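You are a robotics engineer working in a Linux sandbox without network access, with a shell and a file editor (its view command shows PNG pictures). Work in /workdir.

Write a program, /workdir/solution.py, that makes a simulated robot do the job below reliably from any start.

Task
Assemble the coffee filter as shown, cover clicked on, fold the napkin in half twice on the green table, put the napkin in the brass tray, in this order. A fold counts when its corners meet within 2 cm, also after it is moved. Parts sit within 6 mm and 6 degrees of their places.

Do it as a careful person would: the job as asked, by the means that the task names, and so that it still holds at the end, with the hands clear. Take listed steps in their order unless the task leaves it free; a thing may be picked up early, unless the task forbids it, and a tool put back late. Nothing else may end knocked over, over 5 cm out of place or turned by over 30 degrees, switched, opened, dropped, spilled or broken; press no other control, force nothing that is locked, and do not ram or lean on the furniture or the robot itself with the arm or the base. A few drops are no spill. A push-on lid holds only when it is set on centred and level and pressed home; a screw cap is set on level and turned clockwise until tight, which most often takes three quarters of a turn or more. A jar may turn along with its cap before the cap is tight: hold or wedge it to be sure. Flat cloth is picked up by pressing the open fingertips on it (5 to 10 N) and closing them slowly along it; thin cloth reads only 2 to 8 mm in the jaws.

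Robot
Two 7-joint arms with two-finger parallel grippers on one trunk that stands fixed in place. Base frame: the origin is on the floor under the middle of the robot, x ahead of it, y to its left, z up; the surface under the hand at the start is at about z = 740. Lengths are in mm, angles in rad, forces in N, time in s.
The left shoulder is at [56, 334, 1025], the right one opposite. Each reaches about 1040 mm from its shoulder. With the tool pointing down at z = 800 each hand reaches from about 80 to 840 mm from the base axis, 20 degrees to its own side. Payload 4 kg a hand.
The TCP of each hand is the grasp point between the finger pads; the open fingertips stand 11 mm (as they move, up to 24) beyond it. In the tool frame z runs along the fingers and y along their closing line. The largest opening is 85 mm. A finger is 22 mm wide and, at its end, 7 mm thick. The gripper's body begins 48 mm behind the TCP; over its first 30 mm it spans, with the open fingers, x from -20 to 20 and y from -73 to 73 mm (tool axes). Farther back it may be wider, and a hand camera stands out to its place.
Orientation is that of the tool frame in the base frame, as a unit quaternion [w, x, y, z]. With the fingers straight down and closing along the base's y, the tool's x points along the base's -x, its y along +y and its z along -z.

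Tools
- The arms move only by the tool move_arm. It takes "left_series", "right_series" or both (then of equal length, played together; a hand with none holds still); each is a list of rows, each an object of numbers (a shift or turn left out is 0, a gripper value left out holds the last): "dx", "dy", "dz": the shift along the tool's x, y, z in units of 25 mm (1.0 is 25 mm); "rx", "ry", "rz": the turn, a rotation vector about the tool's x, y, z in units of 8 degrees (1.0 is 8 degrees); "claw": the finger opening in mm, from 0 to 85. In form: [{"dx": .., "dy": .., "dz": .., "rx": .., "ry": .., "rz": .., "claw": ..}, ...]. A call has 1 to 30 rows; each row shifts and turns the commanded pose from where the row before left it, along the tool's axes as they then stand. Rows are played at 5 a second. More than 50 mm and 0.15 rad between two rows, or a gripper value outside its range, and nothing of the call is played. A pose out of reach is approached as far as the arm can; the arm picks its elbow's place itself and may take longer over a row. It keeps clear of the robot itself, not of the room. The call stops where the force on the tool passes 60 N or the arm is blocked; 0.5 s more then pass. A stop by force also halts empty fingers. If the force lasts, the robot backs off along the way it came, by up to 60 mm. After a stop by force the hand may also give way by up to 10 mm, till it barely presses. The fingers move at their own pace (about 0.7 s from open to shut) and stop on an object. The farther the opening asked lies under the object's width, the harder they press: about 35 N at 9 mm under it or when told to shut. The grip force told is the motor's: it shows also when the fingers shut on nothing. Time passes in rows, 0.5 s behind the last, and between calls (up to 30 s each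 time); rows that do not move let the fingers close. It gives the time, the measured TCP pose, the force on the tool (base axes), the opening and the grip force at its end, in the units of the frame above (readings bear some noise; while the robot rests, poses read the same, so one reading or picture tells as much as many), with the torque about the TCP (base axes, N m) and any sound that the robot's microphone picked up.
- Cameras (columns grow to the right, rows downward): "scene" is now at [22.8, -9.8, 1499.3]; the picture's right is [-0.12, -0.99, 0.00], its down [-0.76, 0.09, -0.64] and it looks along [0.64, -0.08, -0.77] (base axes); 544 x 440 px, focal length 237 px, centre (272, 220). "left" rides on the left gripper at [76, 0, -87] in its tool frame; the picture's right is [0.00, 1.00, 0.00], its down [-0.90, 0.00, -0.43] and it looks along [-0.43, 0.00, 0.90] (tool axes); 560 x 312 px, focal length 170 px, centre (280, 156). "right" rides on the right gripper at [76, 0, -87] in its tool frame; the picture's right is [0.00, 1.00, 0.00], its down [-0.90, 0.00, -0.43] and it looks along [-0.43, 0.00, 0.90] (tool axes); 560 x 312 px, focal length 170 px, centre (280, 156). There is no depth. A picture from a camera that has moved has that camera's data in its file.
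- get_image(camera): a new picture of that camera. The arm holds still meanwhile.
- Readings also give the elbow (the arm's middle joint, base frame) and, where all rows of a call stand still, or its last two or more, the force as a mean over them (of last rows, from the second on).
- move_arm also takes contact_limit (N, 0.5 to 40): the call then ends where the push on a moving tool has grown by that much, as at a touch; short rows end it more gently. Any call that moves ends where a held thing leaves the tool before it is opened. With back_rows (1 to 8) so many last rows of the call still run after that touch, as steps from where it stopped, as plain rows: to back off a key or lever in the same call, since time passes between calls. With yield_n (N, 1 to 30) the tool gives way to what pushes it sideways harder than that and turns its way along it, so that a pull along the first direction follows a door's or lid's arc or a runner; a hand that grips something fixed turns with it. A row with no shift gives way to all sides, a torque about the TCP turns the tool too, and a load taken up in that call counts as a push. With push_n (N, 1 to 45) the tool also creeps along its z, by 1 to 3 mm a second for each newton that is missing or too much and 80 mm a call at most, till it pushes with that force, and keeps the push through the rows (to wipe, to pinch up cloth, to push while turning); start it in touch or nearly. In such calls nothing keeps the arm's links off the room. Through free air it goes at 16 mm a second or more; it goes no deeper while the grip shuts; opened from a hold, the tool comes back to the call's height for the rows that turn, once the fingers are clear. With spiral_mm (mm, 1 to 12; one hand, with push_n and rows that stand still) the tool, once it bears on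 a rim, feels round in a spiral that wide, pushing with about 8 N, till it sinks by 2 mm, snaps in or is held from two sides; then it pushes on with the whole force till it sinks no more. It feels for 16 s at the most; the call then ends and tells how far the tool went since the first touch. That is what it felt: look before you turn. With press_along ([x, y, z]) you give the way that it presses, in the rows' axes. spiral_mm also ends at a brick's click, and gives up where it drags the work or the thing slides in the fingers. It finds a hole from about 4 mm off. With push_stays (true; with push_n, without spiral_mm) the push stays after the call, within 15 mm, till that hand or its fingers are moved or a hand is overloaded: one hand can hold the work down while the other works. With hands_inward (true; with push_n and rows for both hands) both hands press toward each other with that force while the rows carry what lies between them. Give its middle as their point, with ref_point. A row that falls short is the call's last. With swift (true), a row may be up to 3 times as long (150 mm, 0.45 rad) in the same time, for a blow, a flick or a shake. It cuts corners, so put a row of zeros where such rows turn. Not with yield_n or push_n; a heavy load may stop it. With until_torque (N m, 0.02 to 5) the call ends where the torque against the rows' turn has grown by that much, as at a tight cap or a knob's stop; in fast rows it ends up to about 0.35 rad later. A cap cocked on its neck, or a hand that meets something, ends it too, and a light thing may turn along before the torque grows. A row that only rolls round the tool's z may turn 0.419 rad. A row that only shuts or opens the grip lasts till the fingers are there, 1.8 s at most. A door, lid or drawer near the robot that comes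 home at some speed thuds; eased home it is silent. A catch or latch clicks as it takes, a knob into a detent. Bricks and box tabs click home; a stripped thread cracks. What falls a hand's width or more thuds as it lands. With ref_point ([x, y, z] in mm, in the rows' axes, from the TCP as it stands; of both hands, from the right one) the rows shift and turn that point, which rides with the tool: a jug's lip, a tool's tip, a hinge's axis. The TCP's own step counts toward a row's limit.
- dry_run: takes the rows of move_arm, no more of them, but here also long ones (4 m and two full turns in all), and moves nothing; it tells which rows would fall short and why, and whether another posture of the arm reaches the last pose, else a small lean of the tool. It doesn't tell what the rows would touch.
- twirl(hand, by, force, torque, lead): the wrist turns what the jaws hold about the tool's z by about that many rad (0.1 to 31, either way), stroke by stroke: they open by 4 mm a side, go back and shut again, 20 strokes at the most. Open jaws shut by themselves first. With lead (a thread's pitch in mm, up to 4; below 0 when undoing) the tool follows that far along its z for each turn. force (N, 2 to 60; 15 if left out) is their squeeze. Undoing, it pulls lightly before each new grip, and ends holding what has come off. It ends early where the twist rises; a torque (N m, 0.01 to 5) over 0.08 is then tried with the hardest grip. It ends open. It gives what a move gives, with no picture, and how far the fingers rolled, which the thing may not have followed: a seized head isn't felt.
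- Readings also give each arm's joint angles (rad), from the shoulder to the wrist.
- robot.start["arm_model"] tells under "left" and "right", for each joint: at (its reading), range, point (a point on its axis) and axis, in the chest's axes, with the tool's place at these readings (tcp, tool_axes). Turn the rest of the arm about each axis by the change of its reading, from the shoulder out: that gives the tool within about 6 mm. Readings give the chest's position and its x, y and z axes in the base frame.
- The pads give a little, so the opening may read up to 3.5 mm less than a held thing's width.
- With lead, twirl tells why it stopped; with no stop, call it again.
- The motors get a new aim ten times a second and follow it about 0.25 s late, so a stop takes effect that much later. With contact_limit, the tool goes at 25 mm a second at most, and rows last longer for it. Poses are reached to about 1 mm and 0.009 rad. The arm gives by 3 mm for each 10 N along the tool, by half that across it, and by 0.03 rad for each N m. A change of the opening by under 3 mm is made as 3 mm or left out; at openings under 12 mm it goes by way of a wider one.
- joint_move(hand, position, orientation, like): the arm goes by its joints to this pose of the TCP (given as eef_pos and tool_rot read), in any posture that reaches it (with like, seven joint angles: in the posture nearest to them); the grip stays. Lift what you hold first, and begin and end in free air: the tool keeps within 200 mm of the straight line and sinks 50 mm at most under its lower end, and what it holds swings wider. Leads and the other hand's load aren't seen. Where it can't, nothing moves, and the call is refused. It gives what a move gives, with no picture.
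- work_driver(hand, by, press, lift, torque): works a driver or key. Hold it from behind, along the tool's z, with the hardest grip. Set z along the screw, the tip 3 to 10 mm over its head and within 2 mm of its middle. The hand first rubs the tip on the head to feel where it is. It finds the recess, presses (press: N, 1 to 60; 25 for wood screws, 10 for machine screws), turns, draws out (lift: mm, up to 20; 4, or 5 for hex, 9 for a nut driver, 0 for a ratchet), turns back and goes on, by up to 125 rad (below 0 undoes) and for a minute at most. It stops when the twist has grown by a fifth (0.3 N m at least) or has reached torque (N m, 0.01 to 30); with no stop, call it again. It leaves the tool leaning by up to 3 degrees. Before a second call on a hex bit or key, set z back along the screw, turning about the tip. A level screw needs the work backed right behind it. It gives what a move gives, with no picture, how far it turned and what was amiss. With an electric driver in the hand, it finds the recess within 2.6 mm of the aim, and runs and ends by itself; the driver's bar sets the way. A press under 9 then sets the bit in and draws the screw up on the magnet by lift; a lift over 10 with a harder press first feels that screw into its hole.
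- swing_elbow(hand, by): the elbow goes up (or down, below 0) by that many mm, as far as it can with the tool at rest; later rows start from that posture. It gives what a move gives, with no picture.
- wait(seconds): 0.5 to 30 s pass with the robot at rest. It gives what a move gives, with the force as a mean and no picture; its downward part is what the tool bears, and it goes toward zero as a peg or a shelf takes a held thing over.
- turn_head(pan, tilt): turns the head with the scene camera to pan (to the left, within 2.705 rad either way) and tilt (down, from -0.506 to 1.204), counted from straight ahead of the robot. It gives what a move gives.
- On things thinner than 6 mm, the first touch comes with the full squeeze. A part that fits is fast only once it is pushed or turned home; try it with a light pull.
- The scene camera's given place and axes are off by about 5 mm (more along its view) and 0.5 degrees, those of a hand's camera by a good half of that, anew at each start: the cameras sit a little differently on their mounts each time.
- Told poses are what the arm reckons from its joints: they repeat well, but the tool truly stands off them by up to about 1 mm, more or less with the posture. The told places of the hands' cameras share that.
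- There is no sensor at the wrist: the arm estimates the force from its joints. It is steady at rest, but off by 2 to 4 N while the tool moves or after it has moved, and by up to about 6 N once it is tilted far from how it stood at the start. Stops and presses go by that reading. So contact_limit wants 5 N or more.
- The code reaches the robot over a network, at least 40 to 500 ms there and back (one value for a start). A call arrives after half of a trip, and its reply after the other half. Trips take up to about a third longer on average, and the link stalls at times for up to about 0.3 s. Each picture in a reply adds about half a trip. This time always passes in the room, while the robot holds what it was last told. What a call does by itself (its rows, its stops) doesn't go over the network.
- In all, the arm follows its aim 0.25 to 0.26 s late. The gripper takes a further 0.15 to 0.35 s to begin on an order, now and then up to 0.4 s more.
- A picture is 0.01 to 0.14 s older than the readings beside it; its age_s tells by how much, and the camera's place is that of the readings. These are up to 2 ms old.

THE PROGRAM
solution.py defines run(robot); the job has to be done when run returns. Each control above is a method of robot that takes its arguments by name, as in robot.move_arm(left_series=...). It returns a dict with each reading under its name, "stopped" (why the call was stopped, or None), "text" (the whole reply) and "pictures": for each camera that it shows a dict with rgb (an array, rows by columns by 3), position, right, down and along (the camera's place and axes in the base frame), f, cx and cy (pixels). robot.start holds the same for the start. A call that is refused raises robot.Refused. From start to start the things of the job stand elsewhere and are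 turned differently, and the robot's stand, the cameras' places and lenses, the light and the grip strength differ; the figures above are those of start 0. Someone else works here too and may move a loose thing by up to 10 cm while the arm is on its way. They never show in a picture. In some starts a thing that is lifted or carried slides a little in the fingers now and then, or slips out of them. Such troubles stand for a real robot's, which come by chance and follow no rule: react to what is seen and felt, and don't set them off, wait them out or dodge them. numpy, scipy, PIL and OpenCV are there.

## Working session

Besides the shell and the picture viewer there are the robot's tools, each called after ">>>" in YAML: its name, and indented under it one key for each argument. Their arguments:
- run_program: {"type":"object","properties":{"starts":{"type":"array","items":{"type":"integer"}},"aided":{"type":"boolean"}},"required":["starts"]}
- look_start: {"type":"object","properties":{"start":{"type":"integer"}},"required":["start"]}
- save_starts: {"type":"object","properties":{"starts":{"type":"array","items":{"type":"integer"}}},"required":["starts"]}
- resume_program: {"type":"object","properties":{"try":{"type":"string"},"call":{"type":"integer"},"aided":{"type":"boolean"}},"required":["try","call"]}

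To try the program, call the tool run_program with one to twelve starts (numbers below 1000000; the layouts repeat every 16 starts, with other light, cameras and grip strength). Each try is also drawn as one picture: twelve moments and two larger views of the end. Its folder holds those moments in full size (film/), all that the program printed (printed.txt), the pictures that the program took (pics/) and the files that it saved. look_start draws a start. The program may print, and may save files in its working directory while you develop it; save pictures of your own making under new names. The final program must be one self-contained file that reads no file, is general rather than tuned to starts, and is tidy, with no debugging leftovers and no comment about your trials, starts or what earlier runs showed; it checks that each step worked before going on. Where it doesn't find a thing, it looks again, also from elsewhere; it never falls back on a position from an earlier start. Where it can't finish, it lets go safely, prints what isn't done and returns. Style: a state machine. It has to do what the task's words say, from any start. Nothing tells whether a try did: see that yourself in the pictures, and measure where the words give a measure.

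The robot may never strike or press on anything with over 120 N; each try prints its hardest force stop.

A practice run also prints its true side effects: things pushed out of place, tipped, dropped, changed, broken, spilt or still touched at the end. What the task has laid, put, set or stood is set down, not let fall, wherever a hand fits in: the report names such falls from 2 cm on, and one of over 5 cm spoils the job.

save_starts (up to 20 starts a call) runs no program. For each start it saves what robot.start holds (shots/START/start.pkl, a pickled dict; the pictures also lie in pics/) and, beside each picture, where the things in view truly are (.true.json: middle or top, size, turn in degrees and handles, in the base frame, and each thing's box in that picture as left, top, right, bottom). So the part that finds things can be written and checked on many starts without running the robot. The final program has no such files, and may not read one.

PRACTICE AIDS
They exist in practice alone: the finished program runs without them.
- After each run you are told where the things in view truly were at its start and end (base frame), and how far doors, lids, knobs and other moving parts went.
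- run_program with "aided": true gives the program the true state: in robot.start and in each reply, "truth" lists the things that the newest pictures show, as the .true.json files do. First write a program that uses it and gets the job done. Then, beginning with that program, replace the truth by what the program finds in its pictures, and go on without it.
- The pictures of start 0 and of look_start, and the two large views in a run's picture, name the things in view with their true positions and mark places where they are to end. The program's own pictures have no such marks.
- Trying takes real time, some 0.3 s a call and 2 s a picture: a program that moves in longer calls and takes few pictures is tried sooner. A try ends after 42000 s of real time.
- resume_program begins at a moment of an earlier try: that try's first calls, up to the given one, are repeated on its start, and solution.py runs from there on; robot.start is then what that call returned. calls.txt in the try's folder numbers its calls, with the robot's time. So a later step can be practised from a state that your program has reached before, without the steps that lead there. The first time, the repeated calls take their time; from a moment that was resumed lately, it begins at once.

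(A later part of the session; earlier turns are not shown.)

>>> run_program:
  starts: [9]
  aided: true

```text
start 9: the program ran to its end; ended at 125 s after 92 calls; force stops 0; side effects: none; picture: runs/057_start9/film.png
truly, at the start (base frame, mm): drip saucer middle [650.0, 302.0, 746.0], turned 10.0 degrees; filter pot middle [634.0, 467.0, 770.0], turned 102.0 degrees; coffee chamber middle [385.0, 354.0, 773.0], turned 152.0 degrees; plunger middle [542.0, 271.0, 756.0], turned -29.0 degrees; filter cover middle [418.0, 506.0, 752.0], turned -131.0 degrees; napkin middle [555.0, 23.0, 740.0], its own corners [[371.0, 192.0, 741.0], [389.0, -150.0, 741.0], [730.0, -139.0, 741.0], [712.0, 203.0, 741.0]], 100% lying open; green table top [662.0, 50.0, 740.0], turned -90.0 degrees; tray top [460.0, -294.0, 744.0], turned -91.0 degrees; brass tray middle [460.0, -294.0, 751.0], turned -91.0 degrees; leaflet middle [832.0, 348.0, 873.0], turned -89.0 degrees
truly, at the end (base frame, mm): drip saucer middle [650.0, 302.0, 746.0], turned 10.0 degrees; filter pot middle [651.0, 300.0, 773.0], turned 102.0 degrees; coffee chamber middle [641.0, 376.0, 767.0], turned 93.0 degrees; plunger middle [707.0, 386.0, 753.0], turned 108.0 degrees; filter cover middle [719.0, 252.0, 753.0], turned -102.0 degrees; napkin middle [555.0, 23.0, 740.0], its own corners [[371.0, 192.0, 741.0], [389.0, -150.0, 741.0], [730.0, -139.0, 741.0], [712.0, 203.0, 741.0]], 100% lying open; green table top [662.0, 50.0, 740.0], turned -90.0 degrees; tray top [460.0, -294.0, 744.0], turned -91.0 degrees; leaflet middle [832.0, 348.0, 873.0], turned -89.0 degrees; brass tray middle [460.0, -294.0, 751.0], turned -91.0 degrees
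```

```bash
cd /workdir && grep -v "PIC" runs/057_start9/log.txt | cut -c1-200 | grep -v "move_arm.*go:"
```

```text
#1 turn_head 1.2 survey:608 run:760 {'pan': 0.0, 'tilt': 1.05}
#2 move_arm 5.2 survey:609 run:760  l [440.1, 559.9, 1010.7] F[1.2, 0.7, 0.5] w85.3 g0.0 r [429.4, -469.2, 1010.4] F[0.3, -1.0, -0.8] w85.3 g0.1
#5 move_arm 9.3 survey:617 run:760  l [500.1, 377.8, 975.2] F[0.3, 1.2, -0.6] w85.3 g0.0 r [510.4, -38.9, 940.9] F[0.7, -0.6, -0.4] w85.3 g0.0
#8 move_arm 13.4 survey:622 run:760  l [499.8, 42.6, 930.4] F[1.3, 0.9, -0.7] w85.3 g0.0 r [430.6, -469.0, 1011.1] F[-0.1, -2.0, -1.4] w85.3 g0.1
#10 move_arm 20.0 survey:622 run:760  l [499.3, 41.6, 930.6] F[1.0, 0.2, -1.5] w85.3 g0.1
calib 683 0.08828942578530175 {'left': [-1.3, 0.1, 3.7, -0.3, -0.0, -0.2], 'right': [0.3, 0.0, 6.2, -0.2, -0.0, 0.0], 'scene': [-3.4, -0.5, -4.5, 0.2, 0.2, 0.0]}
edge 310.0 [np.float64(310.95397537489845), np.float64(310.9703614084881), np.float64(310.4741555134883)] 309.5
tray (array([ 459.45397949, -295.5       ,  740.        ]), 0.0) {'name': 'brass tray', 'centre': [460.0, -294.0, 751.0], 'size': [240.0, 240.0, 22.0], 'yaw': -91.0, 'tilt': 0, 'foot_top_z': [740.0, 7
CMP survey saucer [1. 0.] [740.0, 752.0] 0
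CMP survey chamber [-1. -1.] [740.0, 806.0] 0
CMP survey cover [-1.  0.] [740.0, 765.0] 0
CMP survey plunger [-2.  1.] [740.0, 772.0] 0
CMP survey pot [-1.  0.] [740.0, 800.0] 0
plan pot (np.float64(92.0), 0, 90)
CMP near pot [0. 1.] [740.0, 800.0] 0
CMP fit 0.90 pot [-0.6  0.1] [740.0, 800.0] 0
#14 move_arm 26.2 fetch_part:695 run:760  l [633.6, 466.7, 833.9] F[0.1, 1.0, 0.3] w78.5 g0.1
#15 move_arm 28.7 fetch_part:696 run:760 {'contact_limit': 10} l [634.0, 466.4, 788.8] F[1.1, -0.1, -0.8] w78.5 g0.0
#16 move_arm 30.7 fetch_part:698 run:760  l [633.9, 466.5, 788.8] F[1.2, 0.3, -0.2] w53.0 g28.7
HELD pot [-0.5 -0.  18.8] 0
#18 move_arm 31.9 fetch_part:704 run:760  l [632.8, 466.5, 802.5] F[1.6, -0.1, -1.6] w53.0 g28.2
HELD pot [-0.8 -0.1 19. ] 0
CMP base 0.97 saucer [ 1.  -1.3] [740.0, 752.0] 0
#21 move_arm 35.4 stack_part:725 run:760  l [650.8, 300.5, 816.9] F[-0.6, 0.3, -0.3] w53.0 g28.3
#22 move_arm 36.3 settle:204 stack_part:726  l [651.0, 299.8, 807.4] F[-0.8, -0.4, -0.1] w53.0 g28.5
HELD pot [-1.2  0.1 19.4] 0
#24 move_arm 39.7 stack_part:728 run:760 {'contact_limit': 7} l [651.3, 300.2, 791.9] F[-0.3, -0.2, 0.9] w53.0 g28.7
    | stopped in row 12 (left hand): the force on the tool changed by as much as was asked; the commanded pose now lies on the row's line, as far along as the tool got
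foot at [0.43634114 0.15180012 3.10180012]
#25 move_arm 42.4 stack_part:731 run:760  l [651.2, 299.1, 791.9] F[0.2, 0.1, 0.1] w78.5 g0.1
#26 move_arm 43.5 stack_part:732 run:760  l [651.1, 300.0, 838.3] F[0.5, -0.2, -1.2] w78.5 g0.1
#27 move_arm 44.6 stack_part:735 run:760  l [650.4, 344.4, 881.8] F[0.0, -0.6, 0.4] w78.5 g0.0
CMP done 0.94 pot [-0.1 -0. ] [743.0, 803.0] 0
plan chamber (np.float64(92.0), 0, 90)
CMP near chamber [0. 0.] [740.0, 806.0] 0
CMP fit 0.99 chamber [-0.6 -0.8] [740.0, 806.0] 0
#31 move_arm 48.6 fetch_part:695 run:760  l [383.8, 352.7, 836.9] F[1.7, -1.5, 0.5] w78.5 g0.1
#32 move_arm 51.0 fetch_part:696 run:760 {'contact_limit': 10} l [384.5, 352.7, 792.3] F[1.8, -0.8, -0.9] w78.5 g0.1
#33 move_arm 53.0 fetch_part:698 run:760  l [384.6, 352.6, 792.1] F[1.9, -0.8, -0.7] w53.7 g28.7
HELD chamber [-0.4 -0.3 19.1] 0
#35 move_arm 54.2 fetch_part:704 run:760  l [384.7, 353.2, 806.2] F[0.6, -0.5, -1.6] w53.7 g28.6
HELD chamber [-1.3 -0.5 19.6] 0
CMP base 0.99 pot [-0.3 -0.5] [743.0, 803.0] 0
#38 move_arm 57.8 stack_part:725 run:760  l [651.4, 299.0, 871.4] F[0.8, 0.6, -1.2] w53.7 g28.6
#39 move_arm 58.7 settle:204 stack_part:726  l [650.3, 298.5, 861.8] F[-0.6, -0.2, -0.7] w53.7 g28.8
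#40 move_arm 59.6 settle:209 stack_part:726  l [651.6, 299.7, 860.2] F[0.0, -0.4, -0.6] w53.7 g29.1
#41 move_arm 60.5 settle:209 stack_part:726  l [650.6, 301.0, 861.6] F[0.0, -0.6, -0.5] w53.7 g28.3
#42 move_arm 61.4 settle:209 stack_part:726  l [650.6, 299.3, 860.7] F[-0.1, -0.3, -0.7] w53.7 g28.4
HELD chamber [-1.7 -0.3 18.7] 0
#44 move_arm 64.2 stack_part:728 run:760 {'contact_limit': 7} l [650.8, 299.0, 847.2] F[-1.1, 0.1, 5.3] w53.7 g28.8
foot at [ 0.09908018 -0.84922902 55.10077163]
#45 move_arm 66.6 stack_part:731 run:760  l [650.8, 299.0, 847.2] F[0.1, -0.1, 0.5] w77.9 g0.0
#46 move_arm 67.7 stack_part:732 run:760  l [650.6, 299.4, 898.1] F[1.6, -1.2, 0.2] w77.9 g0.1
#47 move_arm 68.8 stack_part:735 run:760  l [650.6, 343.7, 944.0] F[-0.3, 0.4, -0.5] w77.9 g0.1
CMP done 0.91 chamber [ 0.  -1.4] [795.0, 861.0] 0
plan plunger (np.float64(91.11111111111111), 0, 130)
CMP near plunger [-1. -1.] [740.0, 772.0] 0
CMP fit 0.88 plunger [-0.7  0.2] [740.0, 772.0] 0
#51 move_arm 72.5 fetch_part:695 run:760  l [541.0, 270.2, 828.9] F[0.6, -0.4, 0.2] w35.7 g0.0
#52 move_arm 75.0 fetch_part:696 run:760 {'contact_limit': 10} l [541.5, 269.6, 783.8] F[-0.2, 0.2, -0.8] w35.7 g0.1
#53 move_arm 76.3 fetch_part:698 run:760  l [541.5, 269.7, 784.1] F[-0.1, 0.3, -0.3] w11.9 g28.7
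HELD plunger [-1.4 -0.4 28.1] 0
#55 move_arm 77.5 fetch_part:704 run:760  l [541.2, 270.1, 798.3] F[0.3, -0.1, -2.3] w11.9 g29.0
HELD plunger [-0.8 -1.  27.6] 0
CMP base 0.96 chamber [ 1.3 -1.6] [795.0, 861.0] 0
#58 move_arm 80.6 stack_part:725 run:760  l [653.7, 296.7, 925.3] F[0.9, -1.3, -1.5] w11.9 g29.3
#59 move_arm 81.5 settle:204 stack_part:726  l [653.9, 296.7, 916.0] F[1.4, -0.3, -0.4] w11.9 g28.1
#60 move_arm 82.3 settle:209 stack_part:726  l [652.7, 296.5, 915.5] F[1.6, -0.3, 0.1] w11.9 g28.3
#61 move_arm 83.2 settle:209 stack_part:726  l [653.8, 297.9, 916.8] F[1.1, -0.1, -0.6] w11.9 g29.0
#62 move_arm 84.1 settle:209 stack_part:726  l [653.1, 297.9, 916.0] F[1.4, -0.2, -0.2] w11.9 g29.0
HELD plunger [-1.  -0.6 28. ] 0
#64 move_arm 89.9 stack_part:728 run:760 {'contact_limit': 7} l [653.1, 297.7, 871.1] F[0.1, 0.6, 4.4] w11.9 g29.0
foot at [-4.21944907e-02  3.04049206e-01  8.69993464e+01]
#65 move_arm 92.1 stack_part:731 run:760  l [653.1, 297.8, 871.2] F[0.6, 0.4, -0.2] w26.5 g0.1
#66 move_arm 93.0 stack_part:732 run:760  l [652.5, 297.4, 906.0] F[0.6, -0.4, -2.1] w26.5 g0.1
CMP done 0.43 plunger [-2.8 -4.6] [863.0, 895.0] 0
plan cover (np.float64(92.0), 0, 130)
CMP near cover [0. 1.] [740.0, 765.0] 0
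CMP fit 0.78 cover [-0.3 -0.1] [740.0, 765.0] 0
#71 move_arm 98.2 fetch_part:695 run:760  l [418.0, 504.7, 822.4] F[0.8, 1.1, 0.2] w40.5 g0.1
#72 move_arm 100.7 fetch_part:696 run:760 {'contact_limit': 10} l [417.8, 504.7, 777.5] F[-0.5, -0.4, -0.1] w40.5 g0.0
#73 move_arm 102.0 fetch_part:698 run:760  l [417.8, 504.8, 777.5] F[-0.4, -0.3, -0.3] w15.6 g29.0
HELD cover [-1.4 -0.2 24.5] 0
#75 move_arm 103.2 fetch_part:704 run:760  l [418.4, 504.9, 791.6] F[0.6, -1.9, -0.3] w15.6 g28.7
HELD cover [-0.5 -0.4 27.7] 0
CMP base 0.72 chamber [ 14.6 -78.5] [730.0, 804.0] 90
#78 move_arm 106.8 stack_part:725 run:760  l [656.9, 295.8, 918.9] F[0.3, 0.6, -1.5] w15.6 g28.9
#79 move_arm 107.7 settle:204 stack_part:726  l [656.2, 295.3, 909.2] F[-0.2, 0.0, -0.3] w15.6 g28.2
#80 move_arm 108.5 settle:209 stack_part:726  l [656.8, 298.0, 909.3] F[-0.4, -0.6, -1.0] w15.6 g28.8
#81 move_arm 109.4 settle:209 stack_part:726  l [656.7, 296.6, 909.4] F[-0.7, -0.7, -1.5] w15.6 g28.8
HELD cover [-0.9 -1.2 28.4] 0
#83 move_arm 112.6 stack_part:728 run:760 {'contact_limit': 7} l [656.6, 296.3, 888.2] F[-0.2, -0.8, -0.4] w15.6 g28.6
foot at [  0.26627218  -0.53886065 110.70202427]
#84 move_arm 114.5 stack_part:731 run:760  l [656.6, 296.3, 888.2] F[-0.4, -1.1, 0.0] w40.5 g0.0
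#85 move_arm 115.5 stack_part:732 run:760  l [656.0, 295.7, 919.0] F[0.4, -1.1, -0.3] w40.5 g0.1
#86 move_arm 116.7 stack_part:735 run:760  l [627.0, 330.9, 944.1] F[0.8, -0.7, 0.2] w40.5 g0.0
CMP done 0.63 cover [-58.7  48.1] [734.0, 773.0] 169
#88 move_arm 118.4 click_cover:745 run:760  l [656.5, 296.3, 916.4] F[1.3, -0.7, -0.6] w0.0 g20.4
#89 move_arm 120.7 click_cover:746 run:760 {'contact_limit': 7} l [656.4, 296.3, 899.8] F[0.0, 0.3, -0.6] w0.0 g20.7
knob [ 0.6403222  -1.20294437 -8.73053189]
#90 move_arm 123.8 click_cover:748 run:760 {'push_n': 45, 'press_along': [0.0, 0.0, 1.0]} l [656.0, 296.5, 827.7] F[1.0, -0.4, 0.2] w0.0 g20.5
knob [  0.2403222   -1.00294437 -80.83053189]
#91 move_arm 124.9 click_cover:750 run:760  l [656.2, 296.6, 908.3] F[0.9, 0.6, -1.4] w0.0 g20.8
{'name': 'drip saucer', 'centre': [650.0, 302.0, 746.0], 'size': [88.0, 88.0, 12.0], 'yaw': 10.0, 'tilt': 0, 'foot_top_z': [740.0, 752.0]}
{'name': 'coffee chamber', 'centre': [641.0, 376.0, 767.0], 'size': [54.0, 54.0, 66.0], 'yaw': 93.0, 'tilt': 90, 'foot_top_z': [730.0, 804.0]}
{'name': 'filter cover', 'centre': [719.0, 252.0, 753.0], 'size': [61.0, 61.0, 25.0], 'yaw': -102.0, 'tilt': 169, 'foot_top_z': [734.0, 773.0]}
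{'name': 'plunger', 'centre': [707.0, 386.0, 753.0], 'size': [46.0, 46.0, 32.0], 'yaw': 108.0, 'tilt': 121, 'foot_top_z': [721.0, 786.0]}
{'name': 'filter pot', 'centre': [651.0, 300.0, 773.0], 'size': [54.0, 54.0, 60.0], 'yaw': 102.0, 'tilt': 0, 'foot_top_z': [743.0, 803.0]}
```

```bash
cd /workdir; ls; ls src dev; wc -l src/*
```

```text
__pycache__
dev
pics
runs
shots
solution.py
src
start0
dev:
c1.py
cl.py
dev.sh
e1.py
e10.py
e11.py
e12.py
e13.py
e14.py
e15.py
e16.py
e17.py
e18.py
e19.py
e2.py
e20.py
e21.py
e22.py
e23.py
e24.py
e25.py
e26.py
e3.py
e4.py
e5.py
e6.py
e7.py
e8.py
e9.py
five.sh
hook.py
ld.py
lib0.py
lib1.py
mesh.py
mk.sh
rect.py
sheet.py
truth.py
which.py

src:
10_base.py
20_view.py
30_find.py
40_room.py
50_job.py
  209 src/10_base.py
  131 src/20_view.py
  128 src/30_find.py
   62 src/40_room.py
  230 src/50_job.py
  760 total
```

```bash
cd /workdir; cat src/10_base.py src/20_view.py
```

```text
"""Assemble the coffee filter, fold the napkin twice and put it in the brass tray.

The job is a state machine (class Job).  Lengths are in mm, in the robot's base frame.
"""
from collections import namedtuple
from functools import cached_property

import cv2
import numpy as np
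from scipy import ndimage
from scipy.optimize import least_squares, minimize
from scipy.spatial.transform import Rotation

TABLE = 740.0
HANDS = ('left', 'right')
SIDE = {'left': 1, 'right': -1}
SHOULDER = {hand: np.array([57.0, 334.0 * SIDE[hand], 1025.0]) for hand in HANDS}
X, Y, Z = np.eye(3)
DOWN = np.diag([-1.0, 1.0, -1.0])


class Trouble(Exception):
    """A step did not go as planned."""


class Slipped(Trouble):
    """The held thing has left the fingers."""


# ---------------------------------------------------------------- geometry

Pose = namedtuple('Pose', 'p R claw', defaults=(None,))


def turn(axis, degrees):
    return Rotation.from_rotvec(np.radians(degrees) * np.asarray(axis, float)).as_matrix()


def rotvec(R):
    return Rotation.from_matrix(R).as_rotvec()


def norm(v):
    return np.linalg.norm(v, axis=-1)


def unit(v):
    return v / np.linalg.norm(v)


def at(p, height):
    """The point this high over the table, straight over or under p."""
    return np.array([p[0], p[1], TABLE + height])


def flat(v):
    return np.array([v[0], v[1], 0.0])


def heading(v):
    return np.degrees(np.arctan2(v[1], v[0]))


def down(yaw, tilt=0.0):
    """Fingers down, turned by yaw; tilt leans the wrist toward the camera's side."""
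    return turn(Z, yaw) @ turn(Y, -tilt) @ DOWN


def tip_length(claw):
    """How far the fingertips stand beyond the TCP at this opening."""
    return 11 + 57.15 * (np.cos(np.arcsin(claw / 114.3 - 0.092)) - 0.759)


def tip_pose(tip, R, claw=None):
    """The pose that has the shut fingertips at tip."""
    return Pose(tip - R[:, 2] * tip_length(0), R, claw)


def tip_of(pose):
    return pose.p + pose.R[:, 2] * tip_length(0)


def lower_tip_pose(tip, R, claw):
    """The pose of a leaning hand that has its lower fingertip at tip."""
    upward = R[:, 1] * np.sign(R[2, 1])
    return Pose(tip + upward * claw / 2 - R[:, 2] * tip_length(claw), R, claw)


def yaw_and_lean(R):
    """Split an orientation into its turn about the vertical and its lean."""
    axis = np.cross(-Z, R[:, 2])
    lean = axis / max(norm(axis), 1e-9) * np.degrees(np.arccos(np.clip(-R[2, 2], -1, 1)))
    return heading(-(turn(-lean, 1) @ R)[:, 0]), lean


def blend(a, b, t):
    R = a.R @ Rotation.from_rotvec(rotvec(a.R.T @ b.R) * t).as_matrix()
    return Pose(a.p + (b.p - a.p) * t, R, b.claw)


# ---------------------------------------------------------------- arms

class Arms:
    """Moves the hands along poses and keeps track of what they were last told."""

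    def __init__(self, robot):
        self.robot = robot
        self.last = robot.start
        self.aim = {hand: self.pose(hand) for hand in HANDS}

    def pose(self, hand):
        w, x, y, z = self.last[hand + '_tool_rot']
        return Pose(np.array(self.last[hand + '_eef_pos'], float), Rotation.from_quat([x, y, z, w]).as_matrix())

    def opening(self, hand):
        return self.last[hand + '_grip_width']

    def rows(self, hand, poses):
        rows, before = [], self.aim[hand]
        for pose in poses:
            shift = before.R.T @ (pose.p - before.p) / 25
            roll = np.degrees(rotvec(before.R.T @ pose.R)) / 8
            row = dict(zip(('dx', 'dy', 'dz', 'rx', 'ry', 'rz'), map(float, [*shift, *roll])))
            if pose.claw is not None:
                row['claw'] = float(pose.claw)
            rows.append(row)
            before = pose
        return rows

    def move(self, step=40.0, **given):
        """Lead each hand named through its poses, in step.  True if it ended at a touch."""
        ways = {hand: given.pop(hand) for hand in HANDS if hand in given}
        series = {hand: [] for hand in ways}
        before = {hand: self.aim[hand] for hand in ways}
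        for goals in zip(*ways.values()):
            goals = dict(zip(ways, goals))
            count = max(max(norm(goal.p - before[hand].p) / step, norm(rotvec(before[hand].R.T @ goal.R)) / 0.14, 1)
                        for hand, goal in goals.items())
            count = int(np.ceil(count - 1e-6))
            for hand, goal in goals.items():
                series[hand] += [blend(before[hand], goal, (i + 1) / count) for i in range(count)]
            before = goals
        for first in range(0, len(next(iter(series.values()))), 30):
            if self.play({hand: poses[first:first + 30] for hand, poses in series.items()}, given):
                return True
        return False

    def play(self, series, options):
        rows = {hand + '_series': self.rows(hand, poses) for hand, poses in series.items()}
        self.last = self.robot.move_arm(**rows, **options)
        text, stopped = self.last['text'], self.last['stopped']
        short = 'out of reach' in text or 'would meet' in text
        for hand, poses in series.items():
            self.aim[hand] = Pose(poses[-1].p, poses[-1].R)
            if stopped or short or 'push_n' in options:
                now = self.pose(hand)
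                nearest = min(poses, key=lambda pose: norm(pose.p - now.p))
                self.aim[hand] = Pose(now.p, nearest.R if norm(rotvec(nearest.R.T @ now.R)) < 0.03 else now.R)
        if stopped and 'left the tool' in text:
            raise Slipped('it slipped from the fingers')
        if short:
            raise Trouble('a pose is out of reach')
        if stopped and 'contact_limit' not in options:
            raise Trouble('the arm was stopped')
        return bool(stopped)

    def shift(self, hand, by, claw=None, **options):
        return self.move(**{hand: [Pose(self.aim[hand].p + by, self.aim[hand].R, claw)]}, **options)

    def claw(self, hand, opening, rows=3):
        self.move(**{hand: [self.aim[hand]._replace(claw=opening)] * rows})

    def resync(self, hand):
        """In free air the hand stands where it was told, so the reading corrects the bookkeeping."""
        now = self.pose(hand)
        if norm(now.p - self.aim[hand].p) > 2.5 or norm(rotvec(now.R.T @ self.aim[hand].R)) > 0.02:
            self.aim[hand] = now

    def route(self, hand, goal, count=12, start=None):
        """Poses on the straight line to goal that turn the wrist the way its range allows."""
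        start = start or self.aim[hand]
        (yaw0, lean0), (yaw1, lean1) = yaw_and_lean(start.R), yaw_and_lean(goal.R)
        wrist = np.degrees(self.last[hand + '_joint angles'][6])
        guess = heading(start.p - SHOULDER[hand]) + 180 - SIDE[hand] * wrist
        yaw0 += 360 * np.round((guess - yaw0) / 360)
        bearing = heading(goal.p - SHOULDER[hand])
        yaw1 = bearing + (yaw1 - bearing) % 360
        return [Pose(start.p + (goal.p - start.p) * t, turn(lean0 + (lean1 - lean0) * t, 1) @ down(yaw0 + (yaw1 - yaw0) * t),
                     goal.claw) for t in np.linspace(0, 1, count + 1)[1:]]

    def travel(self, **goals):
        """Take the hands named through free air to their goals."""
        for hand in goals:
            self.resync(hand)
        count = 1
        for hand, goal in goals.items():
            way = [self.aim[hand]] + self.route(hand, goal)
            swing = sum(norm(rotvec(a.R.T @ b.R)) for a, b in zip(way, way[1:]))
            count = max(count, int(np.ceil(max(swing / 0.135, norm(goal.p - way[0].p) / 45))))
        self.move(step=48, **{hand: self.route(hand, goal, count) for hand, goal in goals.items()})

    def settle(self, hand, goal):
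        """Go to goal and take out what the readings show to be left."""
        self.move(**{hand: [goal]})
        for _ in range(3):
            miss = goal.p - self.pose(hand).p
            if norm(miss[:2]) < 0.6:
                break
            self.shift(hand, miss)


# ---------------------------------------------------------------- pictures

class Chart:
    """A square map of a level plane; rows run along x, columns along y."""

    def __init__(self, centre, half, cell=1.0, height=0.0):
        self.cell = cell
        self.corner = at(centre, height) - [half, half, 0]
        index = np.arange(int(2 * half / cell) + 1)
        self.points = self.place(np.stack(np.meshgrid(index, index, indexing='ij'), -1))

    def place(self, index):
        index = np.asarray(index, float)
        return self.corner + self.cell * (index[..., :1] * X + index[..., 1:] * Y)


class View:
    """A picture with its camera's place, corrected by the error of the camera's mount."""

    def __init__(self, camera, picture, mount=np.zeros(6)):
        self.camera, self.picture = camera, picture
        self.rgb = picture['rgb'].astype(np.float32)
        self.focal, self.centre = picture['f'], np.array([picture['cx'], picture['cy']], float)
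        self.remount(mount)

    def remount(self, mount):
        axes = np.array([self.picture[name] for name in ('right', 'down', 'along')], float).T
        self.place = np.array(self.picture['position'], float) + axes @ mount[:3]
        self.axes = Rotation.from_matrix(axes).as_matrix() @ turn(mount[3:], 1)

    def project(self, points):
        local = (points - self.place) @ self.axes
        return self.centre + self.focal * local[..., :2] / np.maximum(local[..., 2:], 1e-3)

    def ground(self, pixels, height=0.0):
        """Where the rays through these pixels meet the level plane at this height."""
        slope = (pixels - self.centre) / self.focal
        rays = slope @ self.axes[:, :2].T + self.axes[:, 2]
        return self.place + rays * (TABLE + height - self.place[2]) / np.minimum(rays[..., 2:], -1e-3)

    def sample(self, image, points, outside=0.0):
        pixels = np.clip(self.project(points) - 0.5, -9, 9000).astype(np.float32)
        sheet = pixels.reshape(-1, pixels.shape[-2], 2)
        values = cv2.remap(np.asarray(image, np.float32), sheet, None, cv2.INTER_LINEAR, borderValue=outside)
        return values.reshape(pixels.shape[:-1] + image.shape[2:])

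    @cached_property
    def clear(self):
        """The pixels that the camera's own gripper cannot hide."""
        rows, columns = np.indices(self.rgb.shape[:2])
        if self.camera == 'scene':
            return rows >= 0
        return (rows < 172) | (np.abs(columns - self.centre[0]) > 70 + 1.15 * (rows - 172))

    @cached_property
    def levels(self):
        return np.log(cv2.GaussianBlur(self.rgb, (0, 0), 0.6) + 4)

    @cached_property
    def tints(self):
        """Redness, blueness and brightness of each pixel, as logarithms relative to the table's colour."""
        level = self.levels
        tints = np.dstack([level[..., 0] - level[..., 1], level[..., 2] - level[..., 1], level[..., 1]])
        ground = self.ground(np.dstack(np.indices(tints.shape[:2])[::-1]) + 0.5)
        near = (np.abs(ground[..., 0] - 570) < 330) & (np.abs(ground[..., 1]) < 620) & self.clear
        chosen = near & (tints[..., 2] > np.log(30))
        green = chosen & (tints[..., 0] < np.percentile(tints[chosen][:, 0], 8) + 0.07)
        return tints - np.median(tints[green], axis=0)


def largest(mask):
    """The largest connected part of a mask, without holes."""
    labels, count = ndimage.label(mask)
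    if not count:
        return mask
    return ndimage.binary_fill_holes(labels == 1 + np.argmax(np.bincount(labels.ravel())[1:]))


def disc(radius):
    size = 2 * int(round(radius)) + 1
    return cv2.getStructuringElement(cv2.MORPH_ELLIPSE, (size, size))


def ramp(value, low, high):
    return np.clip((value - low) / (high - low), 0, 1)


def cloth_mask(view, chart):
    """Where the chart shows the napkin: its red squares and the pale stripes between and beside them."""
    red, blue, _ = np.moveaxis(view.sample(view.tints, chart.points), -1, 0)
    squares = ((red > 0.7) & (blue > -0.3)).astype(np.uint8)
    body = largest(cv2.morphologyEx(squares, cv2.MORPH_CLOSE, disc(14 / chart.cell)) > 0)
    around = cv2.dilate(body.astype(np.uint8), disc(12 / chart.cell)) > 0
    return largest(body | (around & (red > 0.28) & (blue > -0.3)))


def calibrate(views, centre):
    """The errors of the cameras' mounts that make all views of the flat napkin agree."""
    chart = Chart(centre, 190, height=1)
    maps = [view.sample(np.log(view.rgb[..., 1] + 8), chart.points) for view in views]
    masks = [cloth_mask(view, chart) & (view.sample(view.clear, chart.points) > 0.9) for view in views]
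    pairs = []
    for i, j in zip(*np.triu_indices(len(views), 1)):
        both = ndimage.binary_erosion(masks[i] & masks[j], iterations=20)
        for row, column in 44 + 21 * np.argwhere(both[44:-44:21, 44:-44:21]):
            patch = maps[i][row - 22:row + 23, column - 22:column + 23]
            score = cv2.matchTemplate(maps[j][row - 38:row + 39, column - 38:column + 39], patch, cv2.TM_CCOEFF_NORMED)
            peak = np.array(np.unravel_index(np.argmax(score), score.shape))
            if score.max() > 0.6 and 0 < peak.min() and peak.max() < 32:
                around = score[peak[0] - 1:peak[0] + 2, peak[1] - 1:peak[1] + 2]
                fine = [(a - c) / (2 * (a + c - 2 * b)) for a, b, c in (around[:, 1], around[1])]
                spots = chart.place([(row, column), (row, column) + peak - 16 + fine])
                pairs.append([i, j, *views[i].project(spots[0]), *views[j].project(spots[1])])
    pairs = np.array(pairs).reshape(-1, 6)
    cameras = sorted({view.camera for view in views})
    usual = np.array([[3, 3, 4, 0.3, 0.3, 0.3]]) * [[1.8 if camera == 'scene' else 1] for camera in cameras]

    def misfit(errors):
        mounts = dict(zip(cameras, errors.reshape(-1, 6) * usual))
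        gaps = np.zeros((len(pairs), 3))
        for k, view in enumerate(views):
            view.remount(mounts[view.camera])
            gaps[pairs[:, 0] == k] += view.ground(pairs[pairs[:, 0] == k, 2:4], 1)
            gaps[pairs[:, 1] == k] -= view.ground(pairs[pairs[:, 1] == k, 4:6], 1)
        return np.concatenate([gaps[:, :2].ravel(), errors])

    fit = least_squares(misfit, np.zeros(usual.size), loss='soft_l1')
    gaps = misfit(fit.x)[:2 * len(pairs)]
    return dict(zip(cameras, fit.x.reshape(-1, 6) * usual)), len(pairs), np.median(np.abs(gaps))
```

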